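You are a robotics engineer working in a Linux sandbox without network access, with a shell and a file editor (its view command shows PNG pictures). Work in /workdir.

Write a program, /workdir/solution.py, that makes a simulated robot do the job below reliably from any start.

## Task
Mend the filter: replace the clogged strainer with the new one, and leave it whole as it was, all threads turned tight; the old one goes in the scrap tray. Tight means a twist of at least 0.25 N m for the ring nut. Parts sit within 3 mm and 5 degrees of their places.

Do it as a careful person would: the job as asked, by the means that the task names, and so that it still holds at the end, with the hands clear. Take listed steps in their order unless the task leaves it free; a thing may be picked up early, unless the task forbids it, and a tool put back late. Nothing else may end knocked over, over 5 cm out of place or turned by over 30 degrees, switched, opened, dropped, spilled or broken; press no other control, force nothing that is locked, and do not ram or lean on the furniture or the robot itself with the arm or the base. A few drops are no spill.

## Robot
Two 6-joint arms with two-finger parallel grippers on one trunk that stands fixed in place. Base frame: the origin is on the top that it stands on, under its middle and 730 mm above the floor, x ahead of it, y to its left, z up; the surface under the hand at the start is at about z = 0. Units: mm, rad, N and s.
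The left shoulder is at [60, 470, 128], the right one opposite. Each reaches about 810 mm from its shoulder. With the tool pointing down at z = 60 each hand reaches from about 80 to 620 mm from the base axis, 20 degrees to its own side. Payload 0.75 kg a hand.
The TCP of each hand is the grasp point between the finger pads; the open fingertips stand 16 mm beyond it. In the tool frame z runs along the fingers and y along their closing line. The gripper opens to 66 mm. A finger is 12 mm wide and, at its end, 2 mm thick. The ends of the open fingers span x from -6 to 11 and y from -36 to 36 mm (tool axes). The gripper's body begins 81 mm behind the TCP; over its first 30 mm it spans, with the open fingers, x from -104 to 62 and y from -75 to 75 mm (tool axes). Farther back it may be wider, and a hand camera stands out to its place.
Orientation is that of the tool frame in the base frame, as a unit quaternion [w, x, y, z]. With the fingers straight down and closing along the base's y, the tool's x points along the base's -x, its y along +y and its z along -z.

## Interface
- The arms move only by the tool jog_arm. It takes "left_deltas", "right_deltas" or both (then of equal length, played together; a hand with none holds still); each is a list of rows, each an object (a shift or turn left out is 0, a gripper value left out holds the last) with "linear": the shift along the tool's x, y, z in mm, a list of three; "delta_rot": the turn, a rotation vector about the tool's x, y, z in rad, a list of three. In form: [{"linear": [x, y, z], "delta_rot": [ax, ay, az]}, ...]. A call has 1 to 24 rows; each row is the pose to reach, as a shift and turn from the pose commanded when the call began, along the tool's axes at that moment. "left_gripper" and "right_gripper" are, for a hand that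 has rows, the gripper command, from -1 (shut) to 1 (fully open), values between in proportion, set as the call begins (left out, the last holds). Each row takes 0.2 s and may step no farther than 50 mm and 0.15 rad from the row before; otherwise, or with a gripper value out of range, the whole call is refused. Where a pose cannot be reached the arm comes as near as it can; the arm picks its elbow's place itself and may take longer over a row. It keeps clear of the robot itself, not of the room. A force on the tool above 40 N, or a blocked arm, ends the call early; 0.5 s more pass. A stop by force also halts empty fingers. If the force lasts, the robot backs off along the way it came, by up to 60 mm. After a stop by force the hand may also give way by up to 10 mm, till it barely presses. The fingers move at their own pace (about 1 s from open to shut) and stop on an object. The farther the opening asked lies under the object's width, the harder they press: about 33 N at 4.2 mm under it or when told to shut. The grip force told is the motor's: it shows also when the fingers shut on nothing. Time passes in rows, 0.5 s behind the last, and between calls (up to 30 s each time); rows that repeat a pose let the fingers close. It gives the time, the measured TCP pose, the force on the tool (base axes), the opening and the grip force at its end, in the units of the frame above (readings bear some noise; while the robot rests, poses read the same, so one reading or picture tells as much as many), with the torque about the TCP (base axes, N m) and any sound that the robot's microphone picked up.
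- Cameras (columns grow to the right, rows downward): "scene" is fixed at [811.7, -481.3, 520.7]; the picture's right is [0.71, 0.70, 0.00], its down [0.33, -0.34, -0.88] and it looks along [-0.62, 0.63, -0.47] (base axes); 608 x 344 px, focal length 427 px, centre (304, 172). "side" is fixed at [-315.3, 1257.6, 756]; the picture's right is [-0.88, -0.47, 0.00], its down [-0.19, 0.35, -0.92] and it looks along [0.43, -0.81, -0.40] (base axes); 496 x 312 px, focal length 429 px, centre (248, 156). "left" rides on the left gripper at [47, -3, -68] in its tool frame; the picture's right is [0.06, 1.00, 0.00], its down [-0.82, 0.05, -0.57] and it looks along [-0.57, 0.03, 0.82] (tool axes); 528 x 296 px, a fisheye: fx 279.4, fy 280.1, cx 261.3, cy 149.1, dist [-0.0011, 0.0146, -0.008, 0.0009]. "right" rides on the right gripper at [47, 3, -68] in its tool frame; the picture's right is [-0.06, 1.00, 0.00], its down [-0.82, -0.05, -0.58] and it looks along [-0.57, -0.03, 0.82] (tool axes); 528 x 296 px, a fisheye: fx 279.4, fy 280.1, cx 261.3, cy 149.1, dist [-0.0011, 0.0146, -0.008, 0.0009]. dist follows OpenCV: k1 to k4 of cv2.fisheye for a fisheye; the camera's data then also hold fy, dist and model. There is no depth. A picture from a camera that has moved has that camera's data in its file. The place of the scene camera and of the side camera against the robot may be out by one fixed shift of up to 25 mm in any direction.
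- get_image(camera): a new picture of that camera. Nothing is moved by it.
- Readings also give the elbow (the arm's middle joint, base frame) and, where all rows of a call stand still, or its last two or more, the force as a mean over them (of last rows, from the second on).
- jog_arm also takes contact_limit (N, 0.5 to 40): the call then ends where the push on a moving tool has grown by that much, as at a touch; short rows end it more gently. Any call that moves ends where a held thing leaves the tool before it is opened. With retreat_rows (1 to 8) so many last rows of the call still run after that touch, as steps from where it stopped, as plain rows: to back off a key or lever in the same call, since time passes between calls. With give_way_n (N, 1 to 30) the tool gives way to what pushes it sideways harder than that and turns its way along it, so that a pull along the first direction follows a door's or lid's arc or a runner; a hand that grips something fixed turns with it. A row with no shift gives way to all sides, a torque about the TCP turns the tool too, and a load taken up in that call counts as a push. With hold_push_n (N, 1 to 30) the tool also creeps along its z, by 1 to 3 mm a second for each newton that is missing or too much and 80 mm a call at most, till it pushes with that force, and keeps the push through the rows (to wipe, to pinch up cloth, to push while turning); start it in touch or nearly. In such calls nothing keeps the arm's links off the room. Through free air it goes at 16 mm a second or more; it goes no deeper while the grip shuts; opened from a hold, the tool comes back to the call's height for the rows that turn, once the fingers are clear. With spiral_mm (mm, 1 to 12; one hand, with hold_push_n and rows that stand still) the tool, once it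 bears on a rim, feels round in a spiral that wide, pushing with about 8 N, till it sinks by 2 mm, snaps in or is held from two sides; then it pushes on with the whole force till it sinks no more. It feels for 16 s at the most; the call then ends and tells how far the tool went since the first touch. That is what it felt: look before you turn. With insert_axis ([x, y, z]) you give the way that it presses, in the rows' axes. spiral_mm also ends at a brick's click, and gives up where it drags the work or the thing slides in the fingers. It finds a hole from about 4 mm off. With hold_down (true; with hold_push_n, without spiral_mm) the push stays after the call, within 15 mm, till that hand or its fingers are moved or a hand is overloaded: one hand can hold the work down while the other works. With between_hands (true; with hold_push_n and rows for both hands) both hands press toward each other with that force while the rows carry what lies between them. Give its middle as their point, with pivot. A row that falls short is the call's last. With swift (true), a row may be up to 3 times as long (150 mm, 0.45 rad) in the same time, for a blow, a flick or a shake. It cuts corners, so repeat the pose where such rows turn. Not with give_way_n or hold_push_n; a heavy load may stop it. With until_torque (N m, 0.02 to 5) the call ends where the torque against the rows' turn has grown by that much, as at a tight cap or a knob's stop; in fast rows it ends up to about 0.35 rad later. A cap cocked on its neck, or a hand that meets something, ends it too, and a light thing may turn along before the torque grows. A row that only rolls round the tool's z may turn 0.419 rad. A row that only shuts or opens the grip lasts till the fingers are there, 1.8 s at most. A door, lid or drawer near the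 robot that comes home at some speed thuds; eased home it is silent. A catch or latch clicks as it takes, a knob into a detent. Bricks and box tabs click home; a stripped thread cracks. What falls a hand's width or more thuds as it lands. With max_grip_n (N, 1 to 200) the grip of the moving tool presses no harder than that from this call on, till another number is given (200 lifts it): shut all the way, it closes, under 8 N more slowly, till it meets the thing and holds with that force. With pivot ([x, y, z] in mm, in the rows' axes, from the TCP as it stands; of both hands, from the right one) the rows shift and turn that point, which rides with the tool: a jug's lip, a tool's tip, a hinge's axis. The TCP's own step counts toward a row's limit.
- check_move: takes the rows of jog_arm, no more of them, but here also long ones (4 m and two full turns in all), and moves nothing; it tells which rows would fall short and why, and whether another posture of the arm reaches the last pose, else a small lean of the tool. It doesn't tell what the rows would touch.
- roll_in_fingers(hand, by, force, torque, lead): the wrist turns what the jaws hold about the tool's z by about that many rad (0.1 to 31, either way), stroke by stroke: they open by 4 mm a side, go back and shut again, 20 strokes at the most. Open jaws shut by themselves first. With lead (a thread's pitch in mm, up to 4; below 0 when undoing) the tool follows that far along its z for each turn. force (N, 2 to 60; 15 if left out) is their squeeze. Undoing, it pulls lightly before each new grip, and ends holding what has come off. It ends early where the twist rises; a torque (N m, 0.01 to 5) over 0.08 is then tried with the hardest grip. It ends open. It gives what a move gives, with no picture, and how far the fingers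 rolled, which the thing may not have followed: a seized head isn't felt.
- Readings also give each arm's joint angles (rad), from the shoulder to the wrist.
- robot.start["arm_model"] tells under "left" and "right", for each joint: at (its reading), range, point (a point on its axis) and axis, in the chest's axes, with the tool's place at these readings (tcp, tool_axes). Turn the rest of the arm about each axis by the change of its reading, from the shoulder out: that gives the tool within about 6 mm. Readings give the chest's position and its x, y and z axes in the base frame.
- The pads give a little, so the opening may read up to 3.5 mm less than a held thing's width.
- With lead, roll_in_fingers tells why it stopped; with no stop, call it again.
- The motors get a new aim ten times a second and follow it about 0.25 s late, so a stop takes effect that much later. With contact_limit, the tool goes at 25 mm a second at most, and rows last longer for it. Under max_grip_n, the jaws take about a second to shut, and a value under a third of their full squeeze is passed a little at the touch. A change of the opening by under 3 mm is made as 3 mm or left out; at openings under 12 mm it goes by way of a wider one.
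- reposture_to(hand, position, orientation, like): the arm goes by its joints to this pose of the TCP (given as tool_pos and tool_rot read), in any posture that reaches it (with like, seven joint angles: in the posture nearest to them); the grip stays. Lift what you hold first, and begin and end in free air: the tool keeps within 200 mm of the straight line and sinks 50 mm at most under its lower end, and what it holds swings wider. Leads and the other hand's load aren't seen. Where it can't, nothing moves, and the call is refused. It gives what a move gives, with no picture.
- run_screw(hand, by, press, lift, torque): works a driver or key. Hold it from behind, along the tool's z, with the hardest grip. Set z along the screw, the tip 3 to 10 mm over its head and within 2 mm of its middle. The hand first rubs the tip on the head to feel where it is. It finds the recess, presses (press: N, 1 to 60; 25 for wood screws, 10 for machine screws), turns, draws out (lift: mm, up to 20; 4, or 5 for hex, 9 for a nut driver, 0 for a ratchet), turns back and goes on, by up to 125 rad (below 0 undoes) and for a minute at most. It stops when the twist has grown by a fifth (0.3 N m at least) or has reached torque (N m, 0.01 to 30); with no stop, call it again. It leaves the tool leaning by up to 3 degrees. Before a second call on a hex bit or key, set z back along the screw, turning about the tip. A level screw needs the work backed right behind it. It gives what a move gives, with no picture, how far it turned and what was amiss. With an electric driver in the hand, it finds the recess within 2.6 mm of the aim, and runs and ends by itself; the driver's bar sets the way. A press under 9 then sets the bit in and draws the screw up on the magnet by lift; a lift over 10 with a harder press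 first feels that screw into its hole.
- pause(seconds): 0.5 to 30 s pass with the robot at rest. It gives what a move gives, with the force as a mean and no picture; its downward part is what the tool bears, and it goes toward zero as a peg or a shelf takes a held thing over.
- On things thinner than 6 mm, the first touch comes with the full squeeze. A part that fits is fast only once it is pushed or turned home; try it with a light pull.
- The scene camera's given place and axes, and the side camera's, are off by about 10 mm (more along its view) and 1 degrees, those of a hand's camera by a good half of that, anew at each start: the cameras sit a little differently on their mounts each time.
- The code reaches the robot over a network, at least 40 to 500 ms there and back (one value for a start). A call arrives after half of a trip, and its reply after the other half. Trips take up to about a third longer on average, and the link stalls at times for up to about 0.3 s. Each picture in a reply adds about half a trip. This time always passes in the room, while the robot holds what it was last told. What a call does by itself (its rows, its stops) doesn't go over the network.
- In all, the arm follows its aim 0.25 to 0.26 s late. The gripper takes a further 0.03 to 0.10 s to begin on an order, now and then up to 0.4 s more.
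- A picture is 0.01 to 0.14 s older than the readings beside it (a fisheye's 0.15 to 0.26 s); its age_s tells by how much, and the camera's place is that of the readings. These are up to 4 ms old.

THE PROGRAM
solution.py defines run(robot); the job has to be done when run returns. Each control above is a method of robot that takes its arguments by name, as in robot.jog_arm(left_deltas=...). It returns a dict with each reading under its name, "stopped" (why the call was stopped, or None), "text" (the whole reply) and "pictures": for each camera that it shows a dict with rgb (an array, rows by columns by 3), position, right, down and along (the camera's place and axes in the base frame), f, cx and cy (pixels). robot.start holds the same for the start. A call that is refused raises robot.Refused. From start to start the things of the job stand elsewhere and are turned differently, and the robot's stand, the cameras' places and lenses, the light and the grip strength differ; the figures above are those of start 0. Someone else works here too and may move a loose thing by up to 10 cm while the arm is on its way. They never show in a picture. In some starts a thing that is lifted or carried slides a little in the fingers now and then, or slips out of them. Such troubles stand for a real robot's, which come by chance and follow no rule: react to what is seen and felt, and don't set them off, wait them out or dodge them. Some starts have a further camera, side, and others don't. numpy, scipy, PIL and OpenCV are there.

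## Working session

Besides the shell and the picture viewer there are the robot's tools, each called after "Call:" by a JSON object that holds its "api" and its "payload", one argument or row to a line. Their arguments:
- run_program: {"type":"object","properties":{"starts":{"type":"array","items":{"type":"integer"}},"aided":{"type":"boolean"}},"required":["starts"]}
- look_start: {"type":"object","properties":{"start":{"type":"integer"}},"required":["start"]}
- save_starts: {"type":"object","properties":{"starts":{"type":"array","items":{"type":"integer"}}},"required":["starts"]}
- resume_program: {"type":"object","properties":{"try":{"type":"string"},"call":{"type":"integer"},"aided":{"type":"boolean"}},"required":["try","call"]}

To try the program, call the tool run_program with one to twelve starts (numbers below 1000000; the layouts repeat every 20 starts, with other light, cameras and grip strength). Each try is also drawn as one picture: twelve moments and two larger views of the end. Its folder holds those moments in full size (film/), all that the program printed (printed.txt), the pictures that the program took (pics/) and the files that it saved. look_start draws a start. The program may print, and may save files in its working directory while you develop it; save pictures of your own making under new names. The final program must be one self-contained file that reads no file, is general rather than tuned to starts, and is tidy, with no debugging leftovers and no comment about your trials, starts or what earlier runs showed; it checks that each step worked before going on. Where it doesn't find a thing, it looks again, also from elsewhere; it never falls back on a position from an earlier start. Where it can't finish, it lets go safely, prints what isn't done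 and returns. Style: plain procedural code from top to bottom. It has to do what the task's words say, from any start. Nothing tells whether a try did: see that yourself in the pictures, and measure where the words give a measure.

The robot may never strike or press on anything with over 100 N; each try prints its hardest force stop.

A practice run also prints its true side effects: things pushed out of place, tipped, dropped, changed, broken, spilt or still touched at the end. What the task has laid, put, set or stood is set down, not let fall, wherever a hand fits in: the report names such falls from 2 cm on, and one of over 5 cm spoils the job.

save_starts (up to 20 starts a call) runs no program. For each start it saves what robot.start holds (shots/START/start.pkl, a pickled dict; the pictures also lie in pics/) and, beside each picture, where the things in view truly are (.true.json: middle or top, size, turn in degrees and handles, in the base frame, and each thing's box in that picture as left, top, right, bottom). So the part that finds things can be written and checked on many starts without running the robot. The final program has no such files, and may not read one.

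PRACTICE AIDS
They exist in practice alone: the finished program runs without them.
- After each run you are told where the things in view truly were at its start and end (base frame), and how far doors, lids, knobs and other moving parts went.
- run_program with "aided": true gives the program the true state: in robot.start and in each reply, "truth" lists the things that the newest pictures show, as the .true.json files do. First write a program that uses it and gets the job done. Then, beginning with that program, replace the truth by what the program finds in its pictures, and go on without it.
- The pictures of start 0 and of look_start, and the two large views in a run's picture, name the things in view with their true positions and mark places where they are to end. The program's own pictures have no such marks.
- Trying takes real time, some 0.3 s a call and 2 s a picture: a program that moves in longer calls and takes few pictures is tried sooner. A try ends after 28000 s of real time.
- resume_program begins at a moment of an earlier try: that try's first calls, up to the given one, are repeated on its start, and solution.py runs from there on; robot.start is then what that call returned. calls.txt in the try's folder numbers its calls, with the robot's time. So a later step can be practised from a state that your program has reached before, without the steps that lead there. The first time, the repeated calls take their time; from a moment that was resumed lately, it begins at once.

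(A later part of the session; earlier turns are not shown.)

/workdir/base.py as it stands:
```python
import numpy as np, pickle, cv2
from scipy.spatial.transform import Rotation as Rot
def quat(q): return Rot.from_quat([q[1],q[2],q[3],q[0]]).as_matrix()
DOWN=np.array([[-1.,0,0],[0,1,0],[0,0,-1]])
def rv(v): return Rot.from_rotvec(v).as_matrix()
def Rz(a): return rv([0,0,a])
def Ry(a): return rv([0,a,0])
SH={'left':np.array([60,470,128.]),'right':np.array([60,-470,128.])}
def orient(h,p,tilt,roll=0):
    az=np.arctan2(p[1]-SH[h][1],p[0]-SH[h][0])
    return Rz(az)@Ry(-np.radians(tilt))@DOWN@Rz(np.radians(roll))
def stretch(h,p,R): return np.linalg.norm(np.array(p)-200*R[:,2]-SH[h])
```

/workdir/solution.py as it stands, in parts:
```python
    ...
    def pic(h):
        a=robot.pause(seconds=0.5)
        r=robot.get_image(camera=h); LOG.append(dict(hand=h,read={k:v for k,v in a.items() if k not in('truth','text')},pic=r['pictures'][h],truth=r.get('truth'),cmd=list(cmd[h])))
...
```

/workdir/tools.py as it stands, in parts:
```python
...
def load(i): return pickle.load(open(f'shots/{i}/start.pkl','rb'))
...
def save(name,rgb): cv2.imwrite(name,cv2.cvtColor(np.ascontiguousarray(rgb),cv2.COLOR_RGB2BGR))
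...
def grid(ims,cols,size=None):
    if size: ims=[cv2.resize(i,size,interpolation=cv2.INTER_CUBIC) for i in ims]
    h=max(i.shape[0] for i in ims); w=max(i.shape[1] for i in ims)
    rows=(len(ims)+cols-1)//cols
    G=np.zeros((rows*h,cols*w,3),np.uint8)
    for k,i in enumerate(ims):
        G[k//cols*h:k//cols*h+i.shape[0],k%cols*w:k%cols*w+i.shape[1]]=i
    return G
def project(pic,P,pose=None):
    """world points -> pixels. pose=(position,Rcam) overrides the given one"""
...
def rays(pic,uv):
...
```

View /workdir/v/a.png

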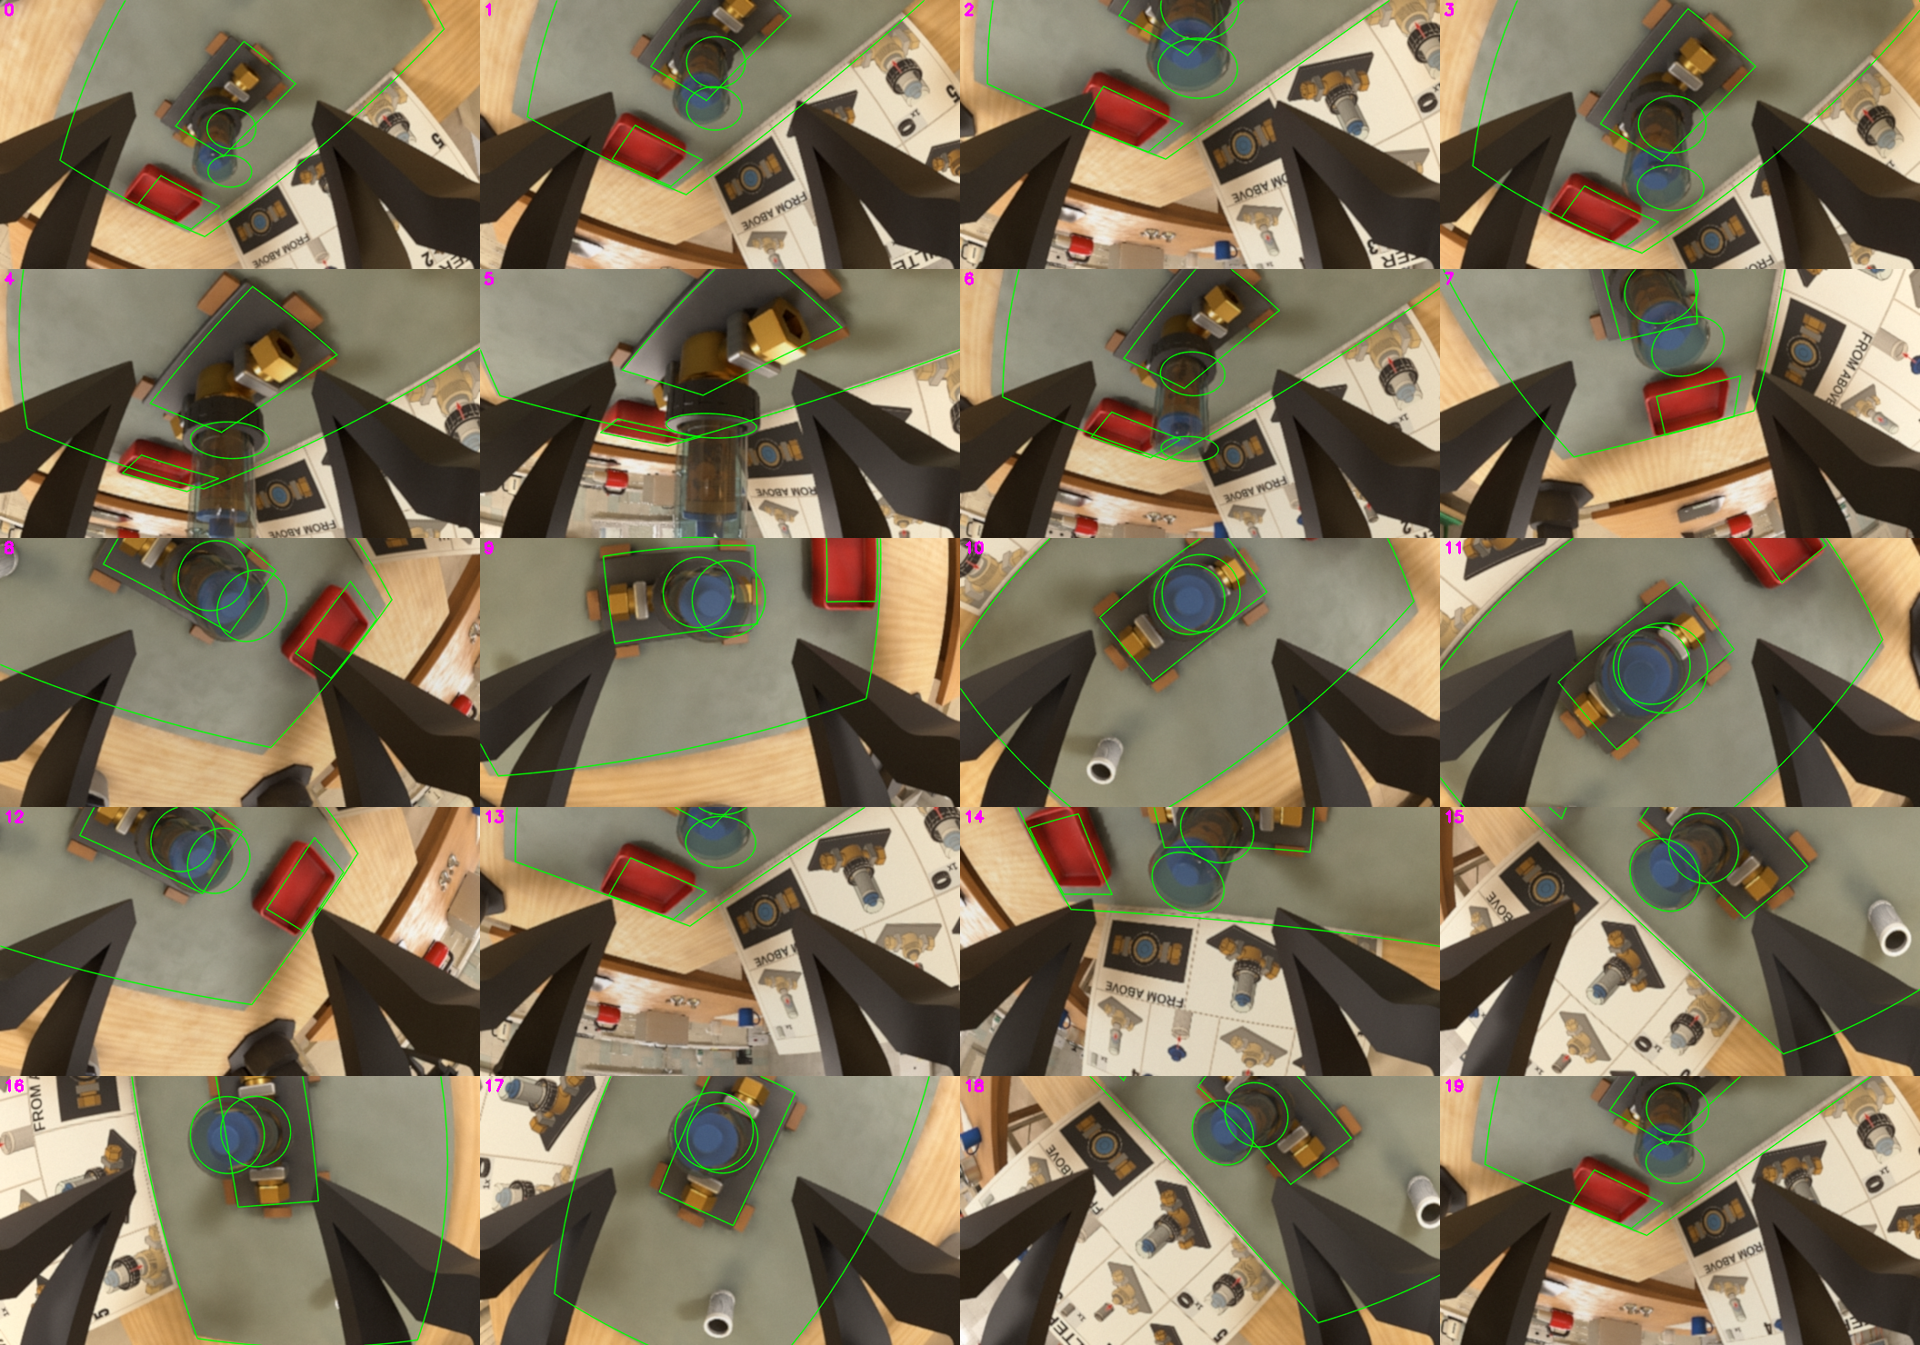

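```bash
cd /workdir; python3 -c "
from tools import *
L=pickle.load(open('runs/003_start0/log.pkl','rb'))['log']
L4=pickle.load(open('runs/003_start4/log.pkl','rb'))['log']
def crop(l,x,y,w=230,h=190): return cv2.resize(l['pic']['rgb'][y:y+h,x:x+w],None,fx=4,fy=4,interpolation=cv2.INTER_CUBIC)
g=lambda im:(255*(im/255.)**0.7).astype(np.uint8)
save('v/a.png',g(grid([crop(L[4],140,0,240,296),crop(L[5],160,0,240,296)],2)))
save('v/b.png',g(grid([crop(L[11],110,30,240,220),crop(L[3],140,0,240,220)],2)))
"
```

```text
(no output)
```

View /workdir/v/a.png

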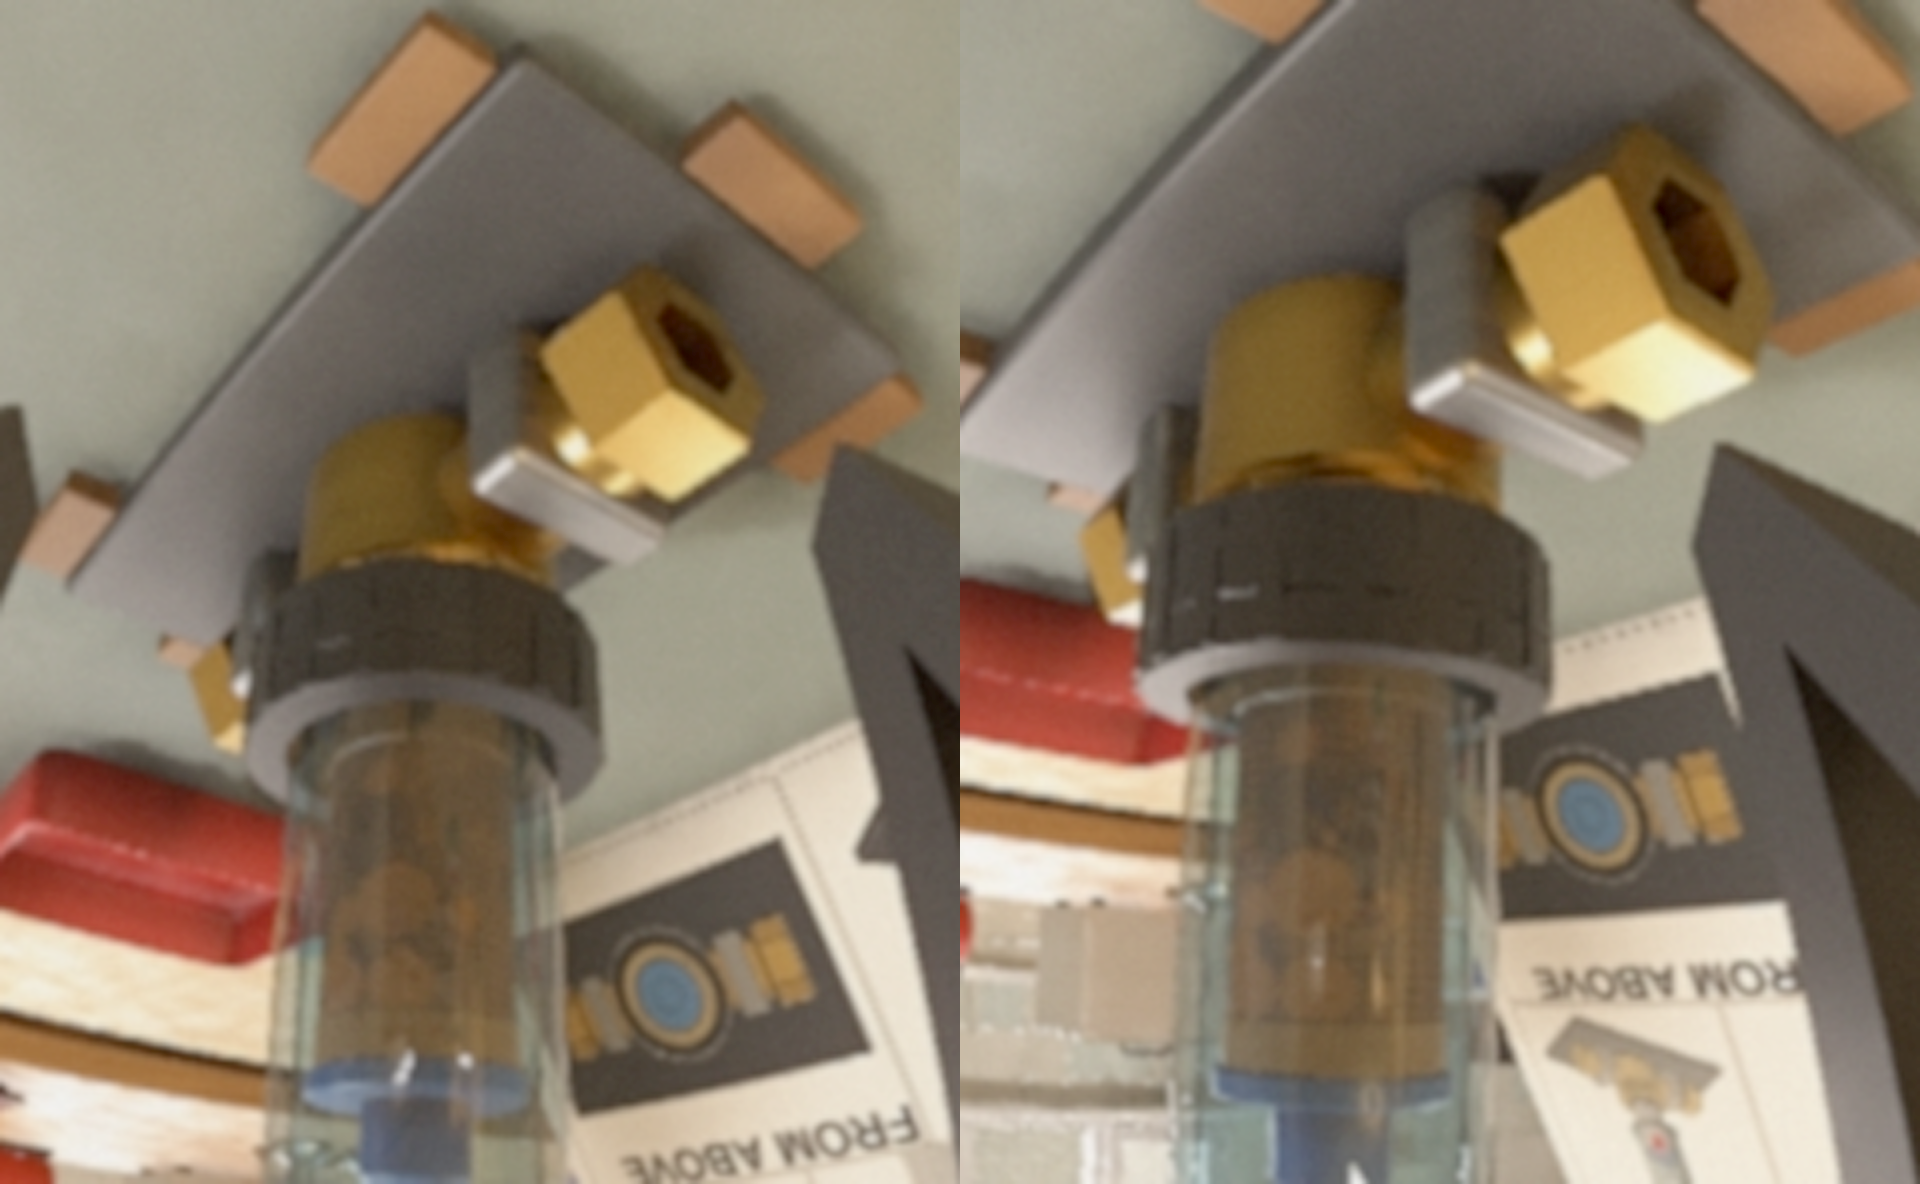

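View /workdir/v/b.png

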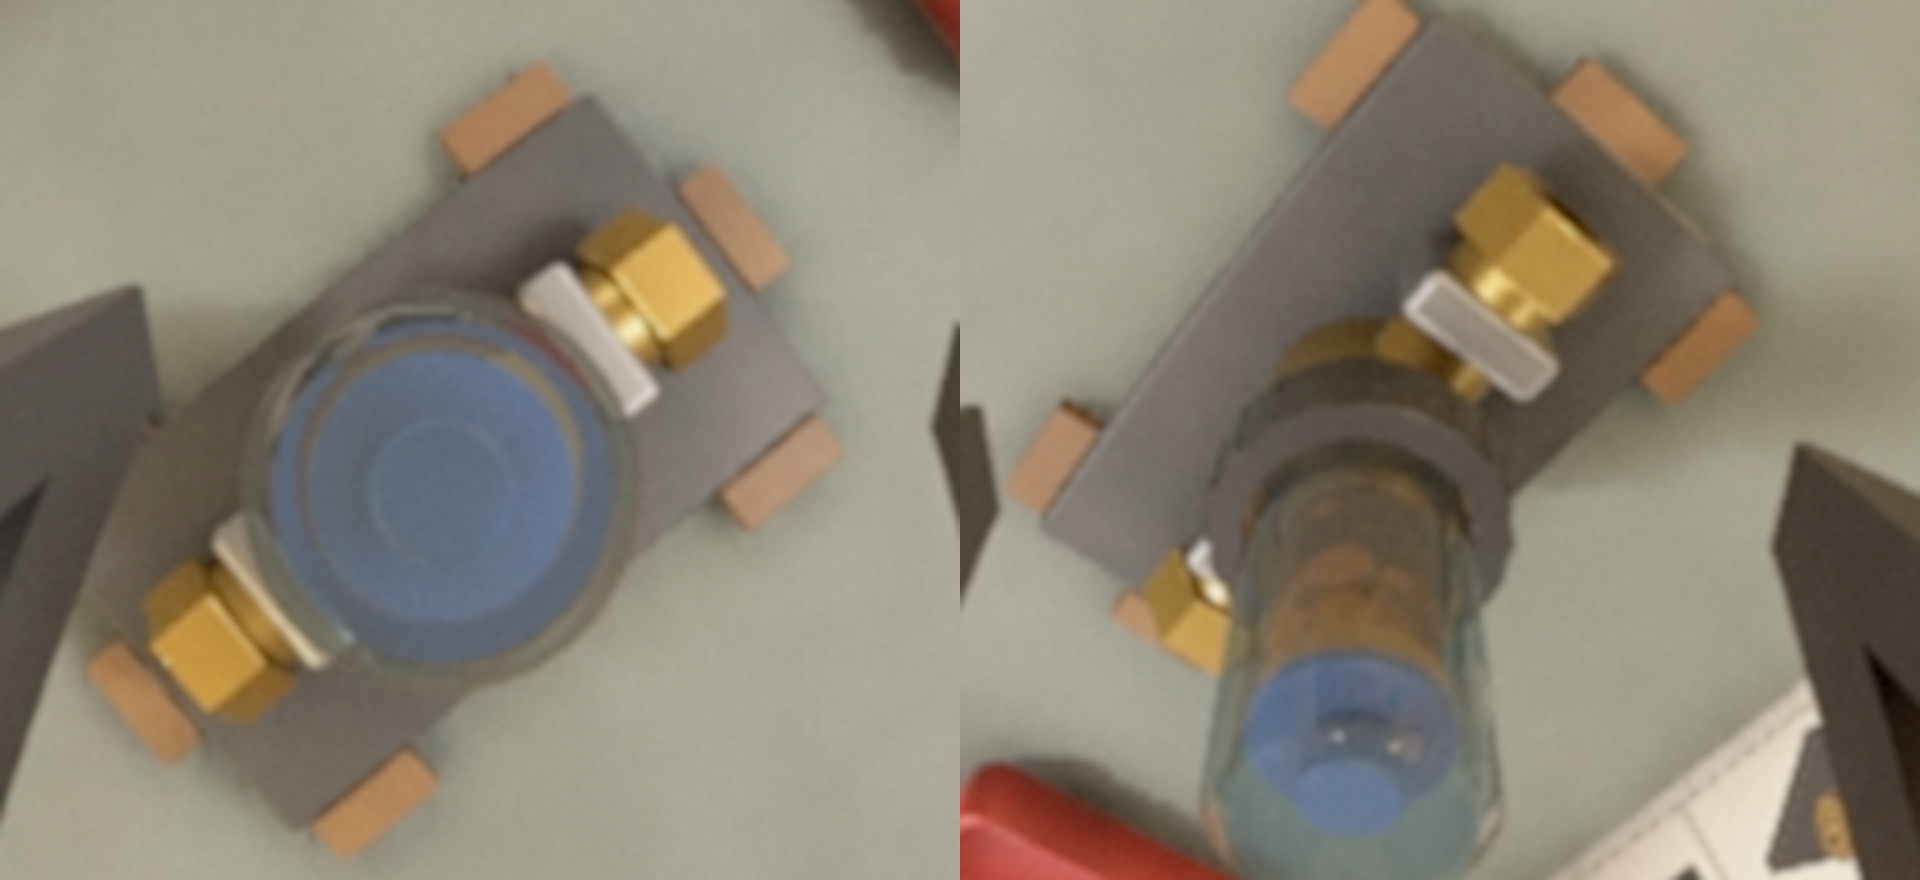

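```bash
cd /workdir; cat > boot.py <<'EOF'
from tools import *
from base import *
from scipy.optimize import least_squares
L=pickle.load(open('runs/003_start0/log.pkl','rb'))['log']
F=np.array([375,20,0.])
names=dict(ci=45.5,co=57.5,y0=46,y1=76,ei=80.5,eo=92.5,ew=15,pz=20,hy0=48,hy1=66,hr=17,hz=35,kx=17,ky0=33,ky1=43,kz=52)
def pts(m,k):
    g=lambda s:eval(s,dict(m,np=np))
    return np.array(g(k),float)+F
def px(X,Y,ox,oy): return [(X+.5)/4-.5+ox,(Y+.5)/4-.5+oy]
obs={11:[('co,-y0,19',441,135),('co,-y1,19',546,62),('ci,-y1,19',572,100),('ci,-y0,19',467,178),
 ('ew,-ei,19',678,183),('ew,-eo,19',714,166),('-ew,-eo,19',789,268),('-ew,-ei,19',756,292),
 ('-ci,-y0,19',719,490),('-ci,-y1,19',814,416),('-co,-y1,19',843,455),('-co,-y0,19',750,530),
 ('-ci,y1,19',311,826),('-ci,y0,19',413,748),('-co,y0,19',438,787),('-co,y1,19',345,858),
 ('ew,eo,19',86,667),('ew,ei,19',118,644),('-ew,ei,19',200,742),('-ew,eo,19',171,765),
 ('45,-80,pz',592,95),('-45,-80,pz',822,400),('-45,80,pz',290,830),
 ('hr/2,-hy0,hz+hr*.866',613,268),('hr/2,-hy1,hz+hr*.866',672,224),('-hr/2,-hy1,hz+hr*.866',726,294),('-hr/2,-hy0,hz+hr*.866',668,338),
 ('hr/2,hy1,hz+hr*.866',153,640),('hr/2,hy0,hz+hr*.866',213,594),('-hr/2,hy0,hz+hr*.866',266,664),('-hr/2,hy1,hz+hr*.866',206,712),
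 ('kx,-ky0,kz',518,292),('kx,-ky1,kz',563,258),('-kx,-ky1,kz',661,392)],
 4:[('-co,y1,19',440,30),('-co,y0,19',308,168),('-ci,y0,19',362,208),('-ci,y1,19',497,68),
 ('-ew,ei,19',684,168),('-ew,eo,19',738,116),('ew,eo,19',862,226),('ew,ei,19',812,268),
 ('-45,80,pz',522,62),('-45,-80,pz',72,590),('45,80,pz',897,370),('co,y1,19',921,406),
 ('-co,-y0,19',68,490),('-ci,-y0,19',116,510),('-ci,-y1,19',66,582),
 ('-hr/2,hy0,hz+hr*.866',590,448),('-hr/2,hy1,hz+hr*.866',672,388),('hr/2,hy1,hz+hr*.866',750,445),('hr/2,hy0,hz+hr*.866',672,502),
 ('-hr,hy0,hz',542,350),('-hr,hy1,hz',620,292),('-kx,ky0,kz',470,490),('-kx,ky1,kz',516,448),('kx,ky0,kz',622,566)],
 3:[('-co,y0,19',1290-960,98),('-ci,y0,19',1328-960,128),('-ci,y1,19',1421-960,24),
 ('-ew,ei,19',1552-960,100),('-ew,eo,19',1590-960,64),('ew,eo,19',1687-960,148),('ew,ei,19',1655-960,186),
 ('ci,y1,19',1732-960,292),('co,y1,19',1757-960,320),('co,y0,19',1672-960,405),('ci,y0,19',1643-960,380),
 ('-co,-y0,19',1062-960,412),('-ci,-y0,19',1100-960,432),('-co,-y1,19',1007-960,492),('-ci,-y1,19',1040-960,512),('-45,-80,pz',1042-960,522),
 ('-hr/2,hy0,hz+hr*.866',1497-960,260),('-hr/2,hy1,hz+hr*.866',1545-960,207),('hr/2,hy1,hz+hr*.866',1613-960,265),('hr/2,hy0,hz+hr*.866',1562-960,322),
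 ('-kx,ky0,kz',1400-960,310),('-kx,ky1,kz',1438-960,268),('kx,ky1,kz',1561-960,366),('kx,ky0,kz',1522-960,405)]}
off={11:(110,30),4:(140,0),3:(140,0)}
K=list(obs); N=list(names)
def res(x):
    m=dict(zip(N,x[:len(N)])); out=[]
    for j,k in enumerate(K):
        p=L[k]['pic']; d=x[len(N)+6*j:][:6]
        pose=(p['position']+d[:3],rv(d[3:])@np.stack([p['right'],p['down'],p['along']],1))
        for e,X,Y in obs[k]: out+=list(project(p,pts(m,e),pose)-px(X,Y,*off[k]))
    return np.array(out)
r=least_squares(res,np.r_[list(names.values()),np.zeros(18)],loss='soft_l1')
print({n:round(v,2) for n,v in zip(N,r.x)}); print(np.round(r.x[len(N):].reshape(-1,6)*[1,1,1,57.3,57.3,57.3],2)); print(np.sqrt(np.mean(r.fun**2)),np.abs(r.fun).max())
EOF
python3 boot.py
```

```text
{'ci': np.float64(47.08), 'co': np.float64(57.98), 'y0': np.float64(46.48), 'y1': np.float64(76.67), 'ei': np.float64(82.84), 'eo': np.float64(93.78), 'ew': np.float64(15.05), 'pz': np.float64(19.35), 'hy0': np.float64(51.4), 'hy1': np.float64(67.15), 'hr': np.float64(17.49), 'hz': np.float64(36.69), 'kx': np.float64(16.53), 'ky0': np.float64(32.64), 'ky1': np.float64(44.03), 'kz': np.float64(50.86)}
[[-5.96 -8.53  2.4  -0.26 -1.08  1.25]
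 [ 0.22 -2.08 -1.28  0.57 -1.57  1.  ]
 [ 0.25 -1.81 -0.62  0.99 -2.47  2.11]]
0.599453724564657 1.993482151781052
```

```bash
cd /workdir; cat > model.py <<'EOF'
import numpy as np, cv2
from scipy.spatial import ConvexHull
from scipy.ndimage import map_coordinates
from tools import project, rays
from base import rv
def solid(V,stuff):
    V=np.asarray(V,float); H=ConvexHull(V); E=H.equations; edges=[]
    for i,(tri,nb) in enumerate(zip(H.simplices,H.neighbors)):
        for k,j in enumerate(nb):
            if j>i and E[i,:3]@E[j,:3]<0.99999: edges.append((tri[k-1],tri[k-2],i,j))
    return dict(V=V,E=E,planes=np.unique(E.round(5),axis=0),edges=np.array(edges),stuff=stuff)
def box(x,y,z): return [(a,b,c) for a in x for b in y for c in z]
def rbox(x,y,z,r):
    out=[]
    d=np.array([(1,0,0),(0,1,0),(0,0,1),(.707,.707,0),(.707,0,.707),(0,.707,.707)])
    x,y,z=sorted(x),sorted(y),sorted(z)
    for i,a in enumerate(x):
        for j,b in enumerate(y):
            for k,c in enumerate(z):
                s=np.array([2*i-1,2*j-1,2*k-1]); out+=list(np.array([a,b,c])-s*r+s*d*r)
    return out
def drum(prof,n=40):
    a=np.arange(n)*2*np.pi/n
    return np.concatenate([np.c_[r*np.cos(a),r*np.sin(a),np.full(n,z)] for r,z in prof])
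def first_hit(o,D,solids):
    best=np.full(len(D),np.inf); who=np.full(len(D),-1)
    for i,s in enumerate(solids):
        den=D@s['planes'][:,:3].T; num=-(s['planes'][:,:3]@o+s['planes'][:,3])
        t=num/np.where(np.abs(den)<1e-12,1e-12,den)
        near=np.where(den<0,t,-np.inf).max(1); far=np.where(den>=0,t,np.inf).min(1)
        hit=(near<far)&(near>0)&(near<best); best[hit]=near[hit]; who[hit]=i
    return who,best
def outline(pic,pose,solids,which,step=3.,off=2.5):
    """samples on the silhouettes: arrays solid, ia, ib, t, P, uv, n, outside solid"""
    out=[]; H,W=pic['rgb'].shape[:2]
    for i in which:
        s=solids[i]; front=s['E'][:,:3]@pose[0]+s['E'][:,3]>0
        e=s['edges'][front[s['edges'][:,2]]!=front[s['edges'][:,3]]]
        if not len(e): continue
        A,B=s['V'][e[:,0]],s['V'][e[:,1]]
        dA,dB=[(X-pose[0])/np.linalg.norm(X-pose[0],axis=1)[:,None] for X in(A,B)]
        ln=np.r_[0,np.cumsum(np.arccos(np.clip((dA*dB).sum(1),-1,1))*pic['f'])]
        at=np.arange(step/2,ln[-1],step); k=np.searchsorted(ln,at)-1; t=(at-ln[k])/(ln[k+1]-ln[k])
        P=A[k]+(B-A)[k]*t[:,None]; T=(B-A)[k]; T=T/np.linalg.norm(T,axis=1)[:,None]
        uv=project(pic,P,pose); d=project(pic,P+T*.05,pose)-uv; d/=np.linalg.norm(d,axis=1)[:,None]+1e-12
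        n=np.c_[d[:,1],-d[:,0]]
        inw=project(pic,P+(s['V'].mean(0)-P)*.002,pose)-uv
        n*=-np.sign((n*inw).sum(1))[:,None]
        ok=(uv>4).all(1)&(uv<[W-5,H-5]).all(1)&((P-pose[0])@pose[1][:,2]>5)
        out.append(np.c_[np.full(len(P),i),e[k,0],e[k,1],t,P,uv,n][ok])
    S=np.concatenate(out); P,uv,n=S[:,4:7],S[:,7:9],S[:,9:11]
    ins,_=first_hit(pose[0],rays(pic,uv-n*1.0)@pose[1].T,solids)
    ins2,_=first_hit(pose[0],rays(pic,uv-n*off)@pose[1].T,solids)
    o1,d1=first_hit(pose[0],rays(pic,uv+n*0.7)@pose[1].T,solids)
    o2,d2=first_hit(pose[0],rays(pic,uv+n*off)@pose[1].T,solids)
    ok=(ins==S[:,0])&(ins2==ins)&(o1==o2)&(d1>np.linalg.norm(P-pose[0],axis=1)-2)
    return np.c_[S,o2][ok]
M0=dict(ci=46,co=57,y0=45.5,y1=75.5,ei=81,eo=92,ew=15,cz=19,pz=19,px=45,py=80,hy0=50.5,hy1=66,hr=17.2,hz=36.5,kx=16.5,ky0=32,ky1=43,kz=51,br=21,nr=28.7,n0=57,n1=78,bx=180,by=310,pr=12.5,wr=21.5)
def fixture_V(m):
    S=[(box((-1500,1500),(-1500,1500),(-20,0)),'table'),
       (box((-20-m['bx'],-20+m['bx']),(-m['by'],m['by']),(0,12)),'board'),
       (box((-m['px'],m['px']),(-m['py'],m['py']),(12,m['pz'])),'plate')]
    a=np.arange(6)*np.pi/3
    for s in(-1,1):
        for x in(-1,1): S.append((box((x*m['ci'],x*m['co']),(s*m['y0'],s*m['y1']),(12,m['cz'])),'chock'))
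        S.append((box((-m['ew'],m['ew']),(s*m['ei'],s*m['eo']),(12,m['cz'])),'chock'))
        S.append((np.concatenate([np.c_[m['hr']*np.cos(a),np.full(6,s*y),m['hz']+m['hr']*np.sin(a)] for y in(m['hy0'],m['hy1'])]),'brass'))
        S.append((box((-m['kx'],m['kx']),(s*m['ky0'],s*m['ky1']),(m['pz'],m['kz'])),'steel'))
    S.append((drum([(m['pr'],-52),(m['pr'],52)],24)[:,[0,2,1]]+[0,0,m['hz']],'pipe'))
    S.append((drum([(m['br'],m['pz']),(m['br'],57)]),'brass'))
    S.append((drum([(m['nr'],m['n0']),(m['nr'],m['n1'])]),'nut'))
    S.append((drum([(m['wr'],78),(m['wr'],151)]),'glass'))
    S.append((np.array(box((-60,60),(-50,50),(12,40)))+[40,-215,0],'tray'))
    S.append(([(x,y,z) for y in(-225,225) for x,z in((150,0),(360,0),(360,270),(290,270))],'leaflet'))
    return [(np.array(v,float),s) for v,s in S]
EOF
cat > t1.py <<'EOF'
from tools import *
from model import *
L=pickle.load(open('runs/003_start0/log.pkl','rb'))['log']
F=np.array([375,20,0.])
S=[solid(v+F,s) for v,s in fixture_V(M0)]
D={11:[-5.96,-8.53,2.4,-0.26,-1.08,1.25],4:[0.22,-2.08,-1.28,0.57,-1.57,1.],3:[0.25,-1.81,-0.62,0.99,-2.47,2.11]}
ims=[]
for k,d in D.items():
    p=L[k]['pic']; pose=(p['position']+d[:3],rv(np.radians(d[3:]))@np.stack([p['right'],p['down'],p['along']],1))
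    g=np.stack(np.meshgrid(np.arange(528),np.arange(296)),-1).reshape(-1,2)
    who,_=first_hit(pose[0],rays(p,g)@pose[1].T,S); who=who.reshape(296,528)
    im=p['rgb'].astype(float); w=np.median(im[:150][who[:150]==1],0); x=im/w
    print(k,w)
    for i,s in enumerate(S):
        m=cv2.erode((who==i).astype(np.uint8),np.ones((3,3)))>0; m[:,:150]=0; m[:,350:]=0
        if m.sum()>20:
            c=x[m]; f=np.c_[c.mean(1),c[:,0]-c[:,1],c[:,1]-c[:,2]]
            print('  ',s['stuff'],np.round(np.percentile(f,[15,50,85],axis=0).T,2).tolist())
    f=lambda v:np.repeat(np.clip(v,0,255).astype(np.uint8)[...,None],3,2)
    ims+=[p['rgb'],f(100+300*(x[...,0]-x[...,1])),f(100+200*(x[...,1]-x[...,2]))]
save('v/a.png',grid(ims,3))
EOF
python3 t1.py
```

```text
11 [134. 131. 109.]
   table [[1.09, 1.14, 1.26], [0.15, 0.28, 0.3], [0.09, 0.22, 0.24]]
   board [[0.96, 1.03, 1.09], [-0.01, -0.0, 0.01], [-0.05, -0.02, 0.0]]
   plate [[0.39, 0.56, 0.72], [0.03, 0.04, 0.06], [-0.07, -0.02, 0.03]]
   chock [[0.75, 0.93, 0.96], [0.23, 0.28, 0.29], [0.08, 0.1, 0.11]]
   chock [[0.65, 0.77, 0.79], [0.25, 0.34, 0.35], [0.13, 0.2, 0.21]]
   chock [[0.61, 0.8, 0.91], [0.19, 0.29, 0.32], [0.08, 0.13, 0.16]]
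   brass [[0.5, 1.04, 1.14], [0.23, 0.33, 0.38], [0.29, 0.54, 0.61]]
   steel [[1.14, 1.21, 1.34], [0.06, 0.07, 0.07], [-0.13, -0.1, -0.08]]
   chock [[0.7, 0.81, 0.84], [0.28, 0.36, 0.38], [0.17, 0.24, 0.27]]
   chock [[0.59, 0.73, 0.78], [0.21, 0.32, 0.35], [0.13, 0.21, 0.24]]
   brass [[0.47, 0.8, 0.86], [0.24, 0.35, 0.41], [0.29, 0.47, 0.57]]
   steel [[0.54, 0.6, 0.78], [0.03, 0.06, 0.09], [0.02, 0.03, 0.06]]
   pipe [[0.56, 0.79, 1.16], [0.18, 0.26, 0.32], [0.23, 0.34, 0.46]]
   glass [[0.54, 0.6, 0.69], [-0.11, -0.06, 0.03], [-0.32, -0.21, -0.02]]
   tray [[0.28, 0.38, 0.75], [0.08, 0.59, 0.9], [-0.0, 0.05, 0.06]]
4 [136. 132. 108.]
   table [[0.66, 1.59, 1.76], [0.03, 0.12, 0.29], [-0.19, 0.0, 0.19]]
   board [[0.81, 0.99, 1.04], [-0.02, -0.01, 0.01], [-0.06, -0.03, -0.0]]
   plate [[0.41, 0.49, 0.71], [0.02, 0.03, 0.05], [-0.09, -0.04, -0.0]]
   chock [[0.32, 0.95, 0.99], [0.17, 0.24, 0.26], [0.03, 0.05, 0.1]]
   chock [[0.92, 1.01, 1.05], [0.19, 0.24, 0.25], [0.02, 0.05, 0.07]]
   brass [[0.6, 0.68, 0.84], [0.16, 0.27, 0.28], [0.15, 0.34, 0.38]]
   steel [[0.2, 0.35, 0.48], [0.01, 0.02, 0.04], [-0.04, -0.01, 0.01]]
   chock [[0.75, 0.82, 0.85], [0.31, 0.35, 0.36], [0.18, 0.21, 0.23]]
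   chock [[0.48, 0.56, 0.58], [0.21, 0.28, 0.31], [0.13, 0.18, 0.2]]
   chock [[0.61, 0.74, 0.78], [0.25, 0.33, 0.35], [0.13, 0.19, 0.22]]
   brass [[0.26, 0.74, 1.3], [0.14, 0.25, 0.31], [0.17, 0.44, 0.5]]
   steel [[0.36, 0.76, 1.07], [0.03, 0.05, 0.1], [-0.11, -0.02, 0.05]]
   pipe [[0.23, 0.32, 0.95], [0.16, 0.21, 0.24], [0.18, 0.23, 0.35]]
   brass [[0.27, 0.35, 0.38], [0.13, 0.15, 0.16], [0.21, 0.24, 0.26]]
   nut [[0.21, 0.23, 0.47], [0.03, 0.04, 0.05], [-0.04, 0.03, 0.05]]
   glass [[0.38, 0.48, 0.77], [-0.01, 0.08, 0.15], [-0.07, 0.05, 0.12]]
   tray [[0.31, 0.49, 0.62], [0.44, 0.68, 0.79], [0.0, 0.04, 0.06]]
   leaflet [[0.37, 0.78, 1.49], [0.04, 0.08, 0.13], [-0.09, -0.01, 0.05]]
3 [135. 131. 107.]
   table [[1.35, 1.49, 1.57], [0.19, 0.23, 0.27], [0.1, 0.14, 0.17]]
   board [[0.81, 1.0, 1.07], [-0.02, -0.01, 0.02], [-0.07, -0.02, 0.01]]
   plate [[0.39, 0.53, 0.63], [0.03, 0.04, 0.05], [-0.07, -0.04, 0.02]]
   chock [[0.67, 0.86, 0.88], [0.23, 0.31, 0.32], [0.1, 0.13, 0.14]]
   chock [[0.81, 0.9, 0.92], [0.28, 0.32, 0.33], [0.14, 0.18, 0.22]]
   brass [[0.59, 0.73, 0.94], [0.22, 0.25, 0.34], [0.32, 0.39, 0.49]]
   steel [[0.48, 0.64, 1.25], [0.02, 0.03, 0.04], [-0.21, -0.06, -0.04]]
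   chock [[0.79, 0.84, 0.86], [0.31, 0.35, 0.37], [0.17, 0.21, 0.24]]
   chock [[0.56, 0.59, 0.62], [0.27, 0.32, 0.34], [0.17, 0.21, 0.22]]
   chock [[0.66, 0.74, 0.77], [0.28, 0.34, 0.36], [0.16, 0.21, 0.24]]
   brass [[0.57, 0.78, 0.81], [0.26, 0.31, 0.34], [0.35, 0.43, 0.48]]
   steel [[0.53, 0.84, 0.99], [0.03, 0.07, 0.09], [-0.08, -0.03, -0.0]]
   pipe [[0.34, 0.49, 1.06], [0.15, 0.2, 0.28], [0.2, 0.29, 0.47]]
   brass [[0.24, 0.29, 0.34], [0.11, 0.12, 0.12], [0.14, 0.16, 0.17]]
   nut [[0.26, 0.39, 0.44], [0.03, 0.04, 0.06], [-0.04, -0.01, 0.04]]
   glass [[0.39, 0.59, 0.71], [-0.12, -0.02, 0.1], [-0.29, -0.04, 0.08]]
   tray [[0.37, 0.51, 0.67], [0.57, 0.74, 0.88], [-0.01, 0.03, 0.06]]
   leaflet [[0.38, 0.83, 1.56], [0.04, 0.07, 0.14], [-0.1, -0.01, 0.09]]
```

View /workdir/v/a.png

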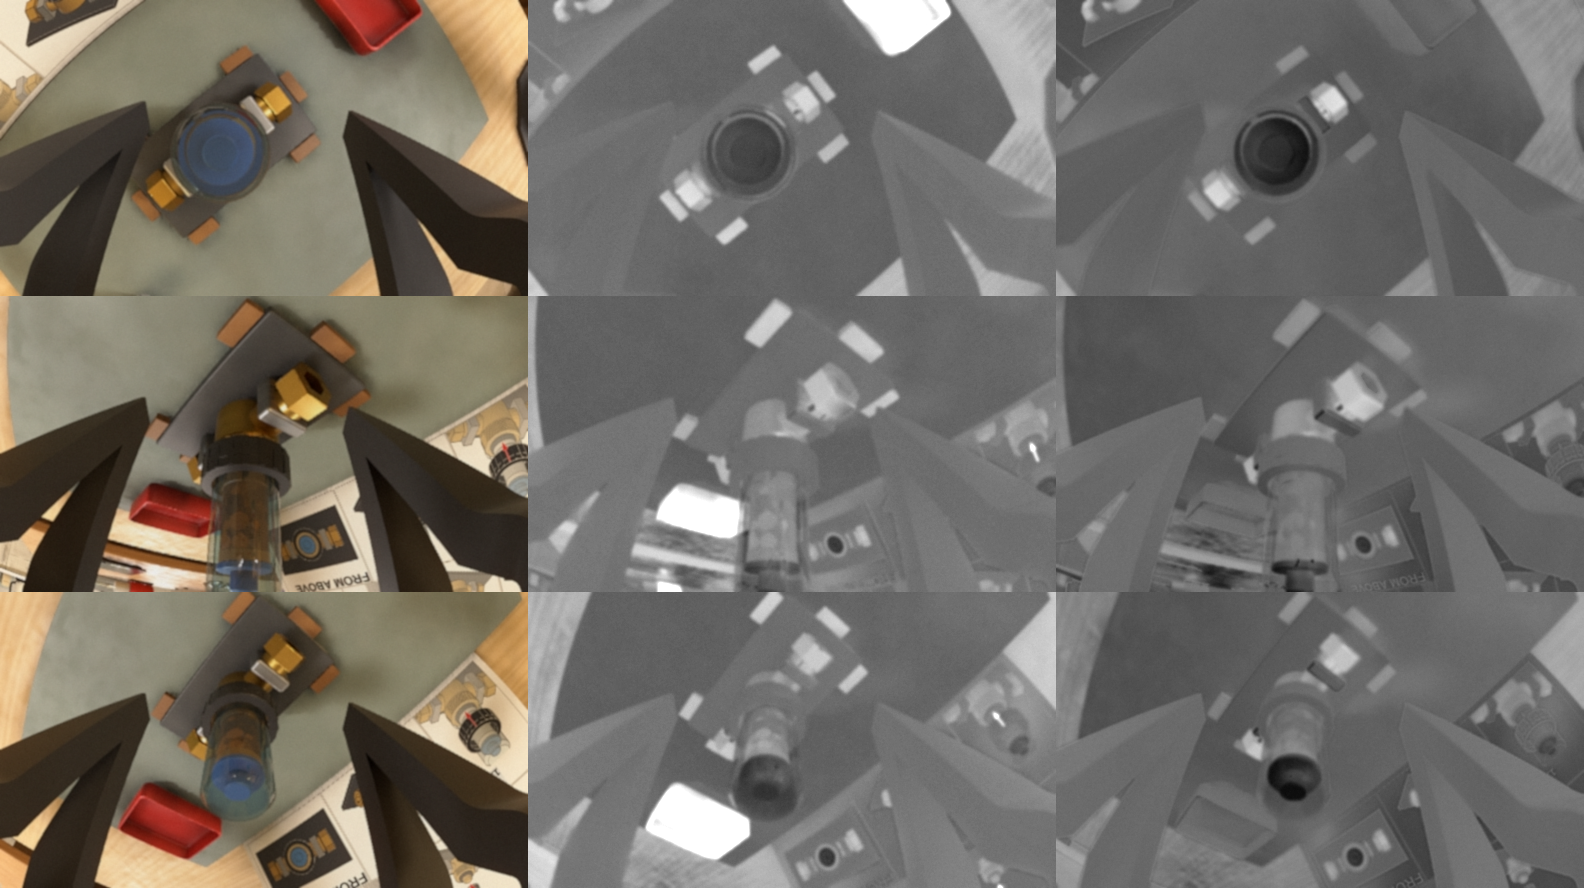

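```bash
cd /workdir; python3 -c "
from tools import *
L=pickle.load(open('runs/003_start4/log.pkl','rb'))['log']
g=lambda im:(255*(im/255.)**0.55).astype(np.uint8)
print([(l['read'][l['hand']+'_width']) for l in L[19:26]])
ims=[]
for k in (17,20,22,24):
    im=cv2.resize(g(L[k]['pic']['rgb'][56:]),None,fx=1.8,fy=1.8,interpolation=cv2.INTER_CUBIC); ims.append(im)
save('v/a.png',grid(ims,2))
"
```

```text
[66.0, 53.0, 40.0, 26.0, 13.0, 0.0, 66.0]
```

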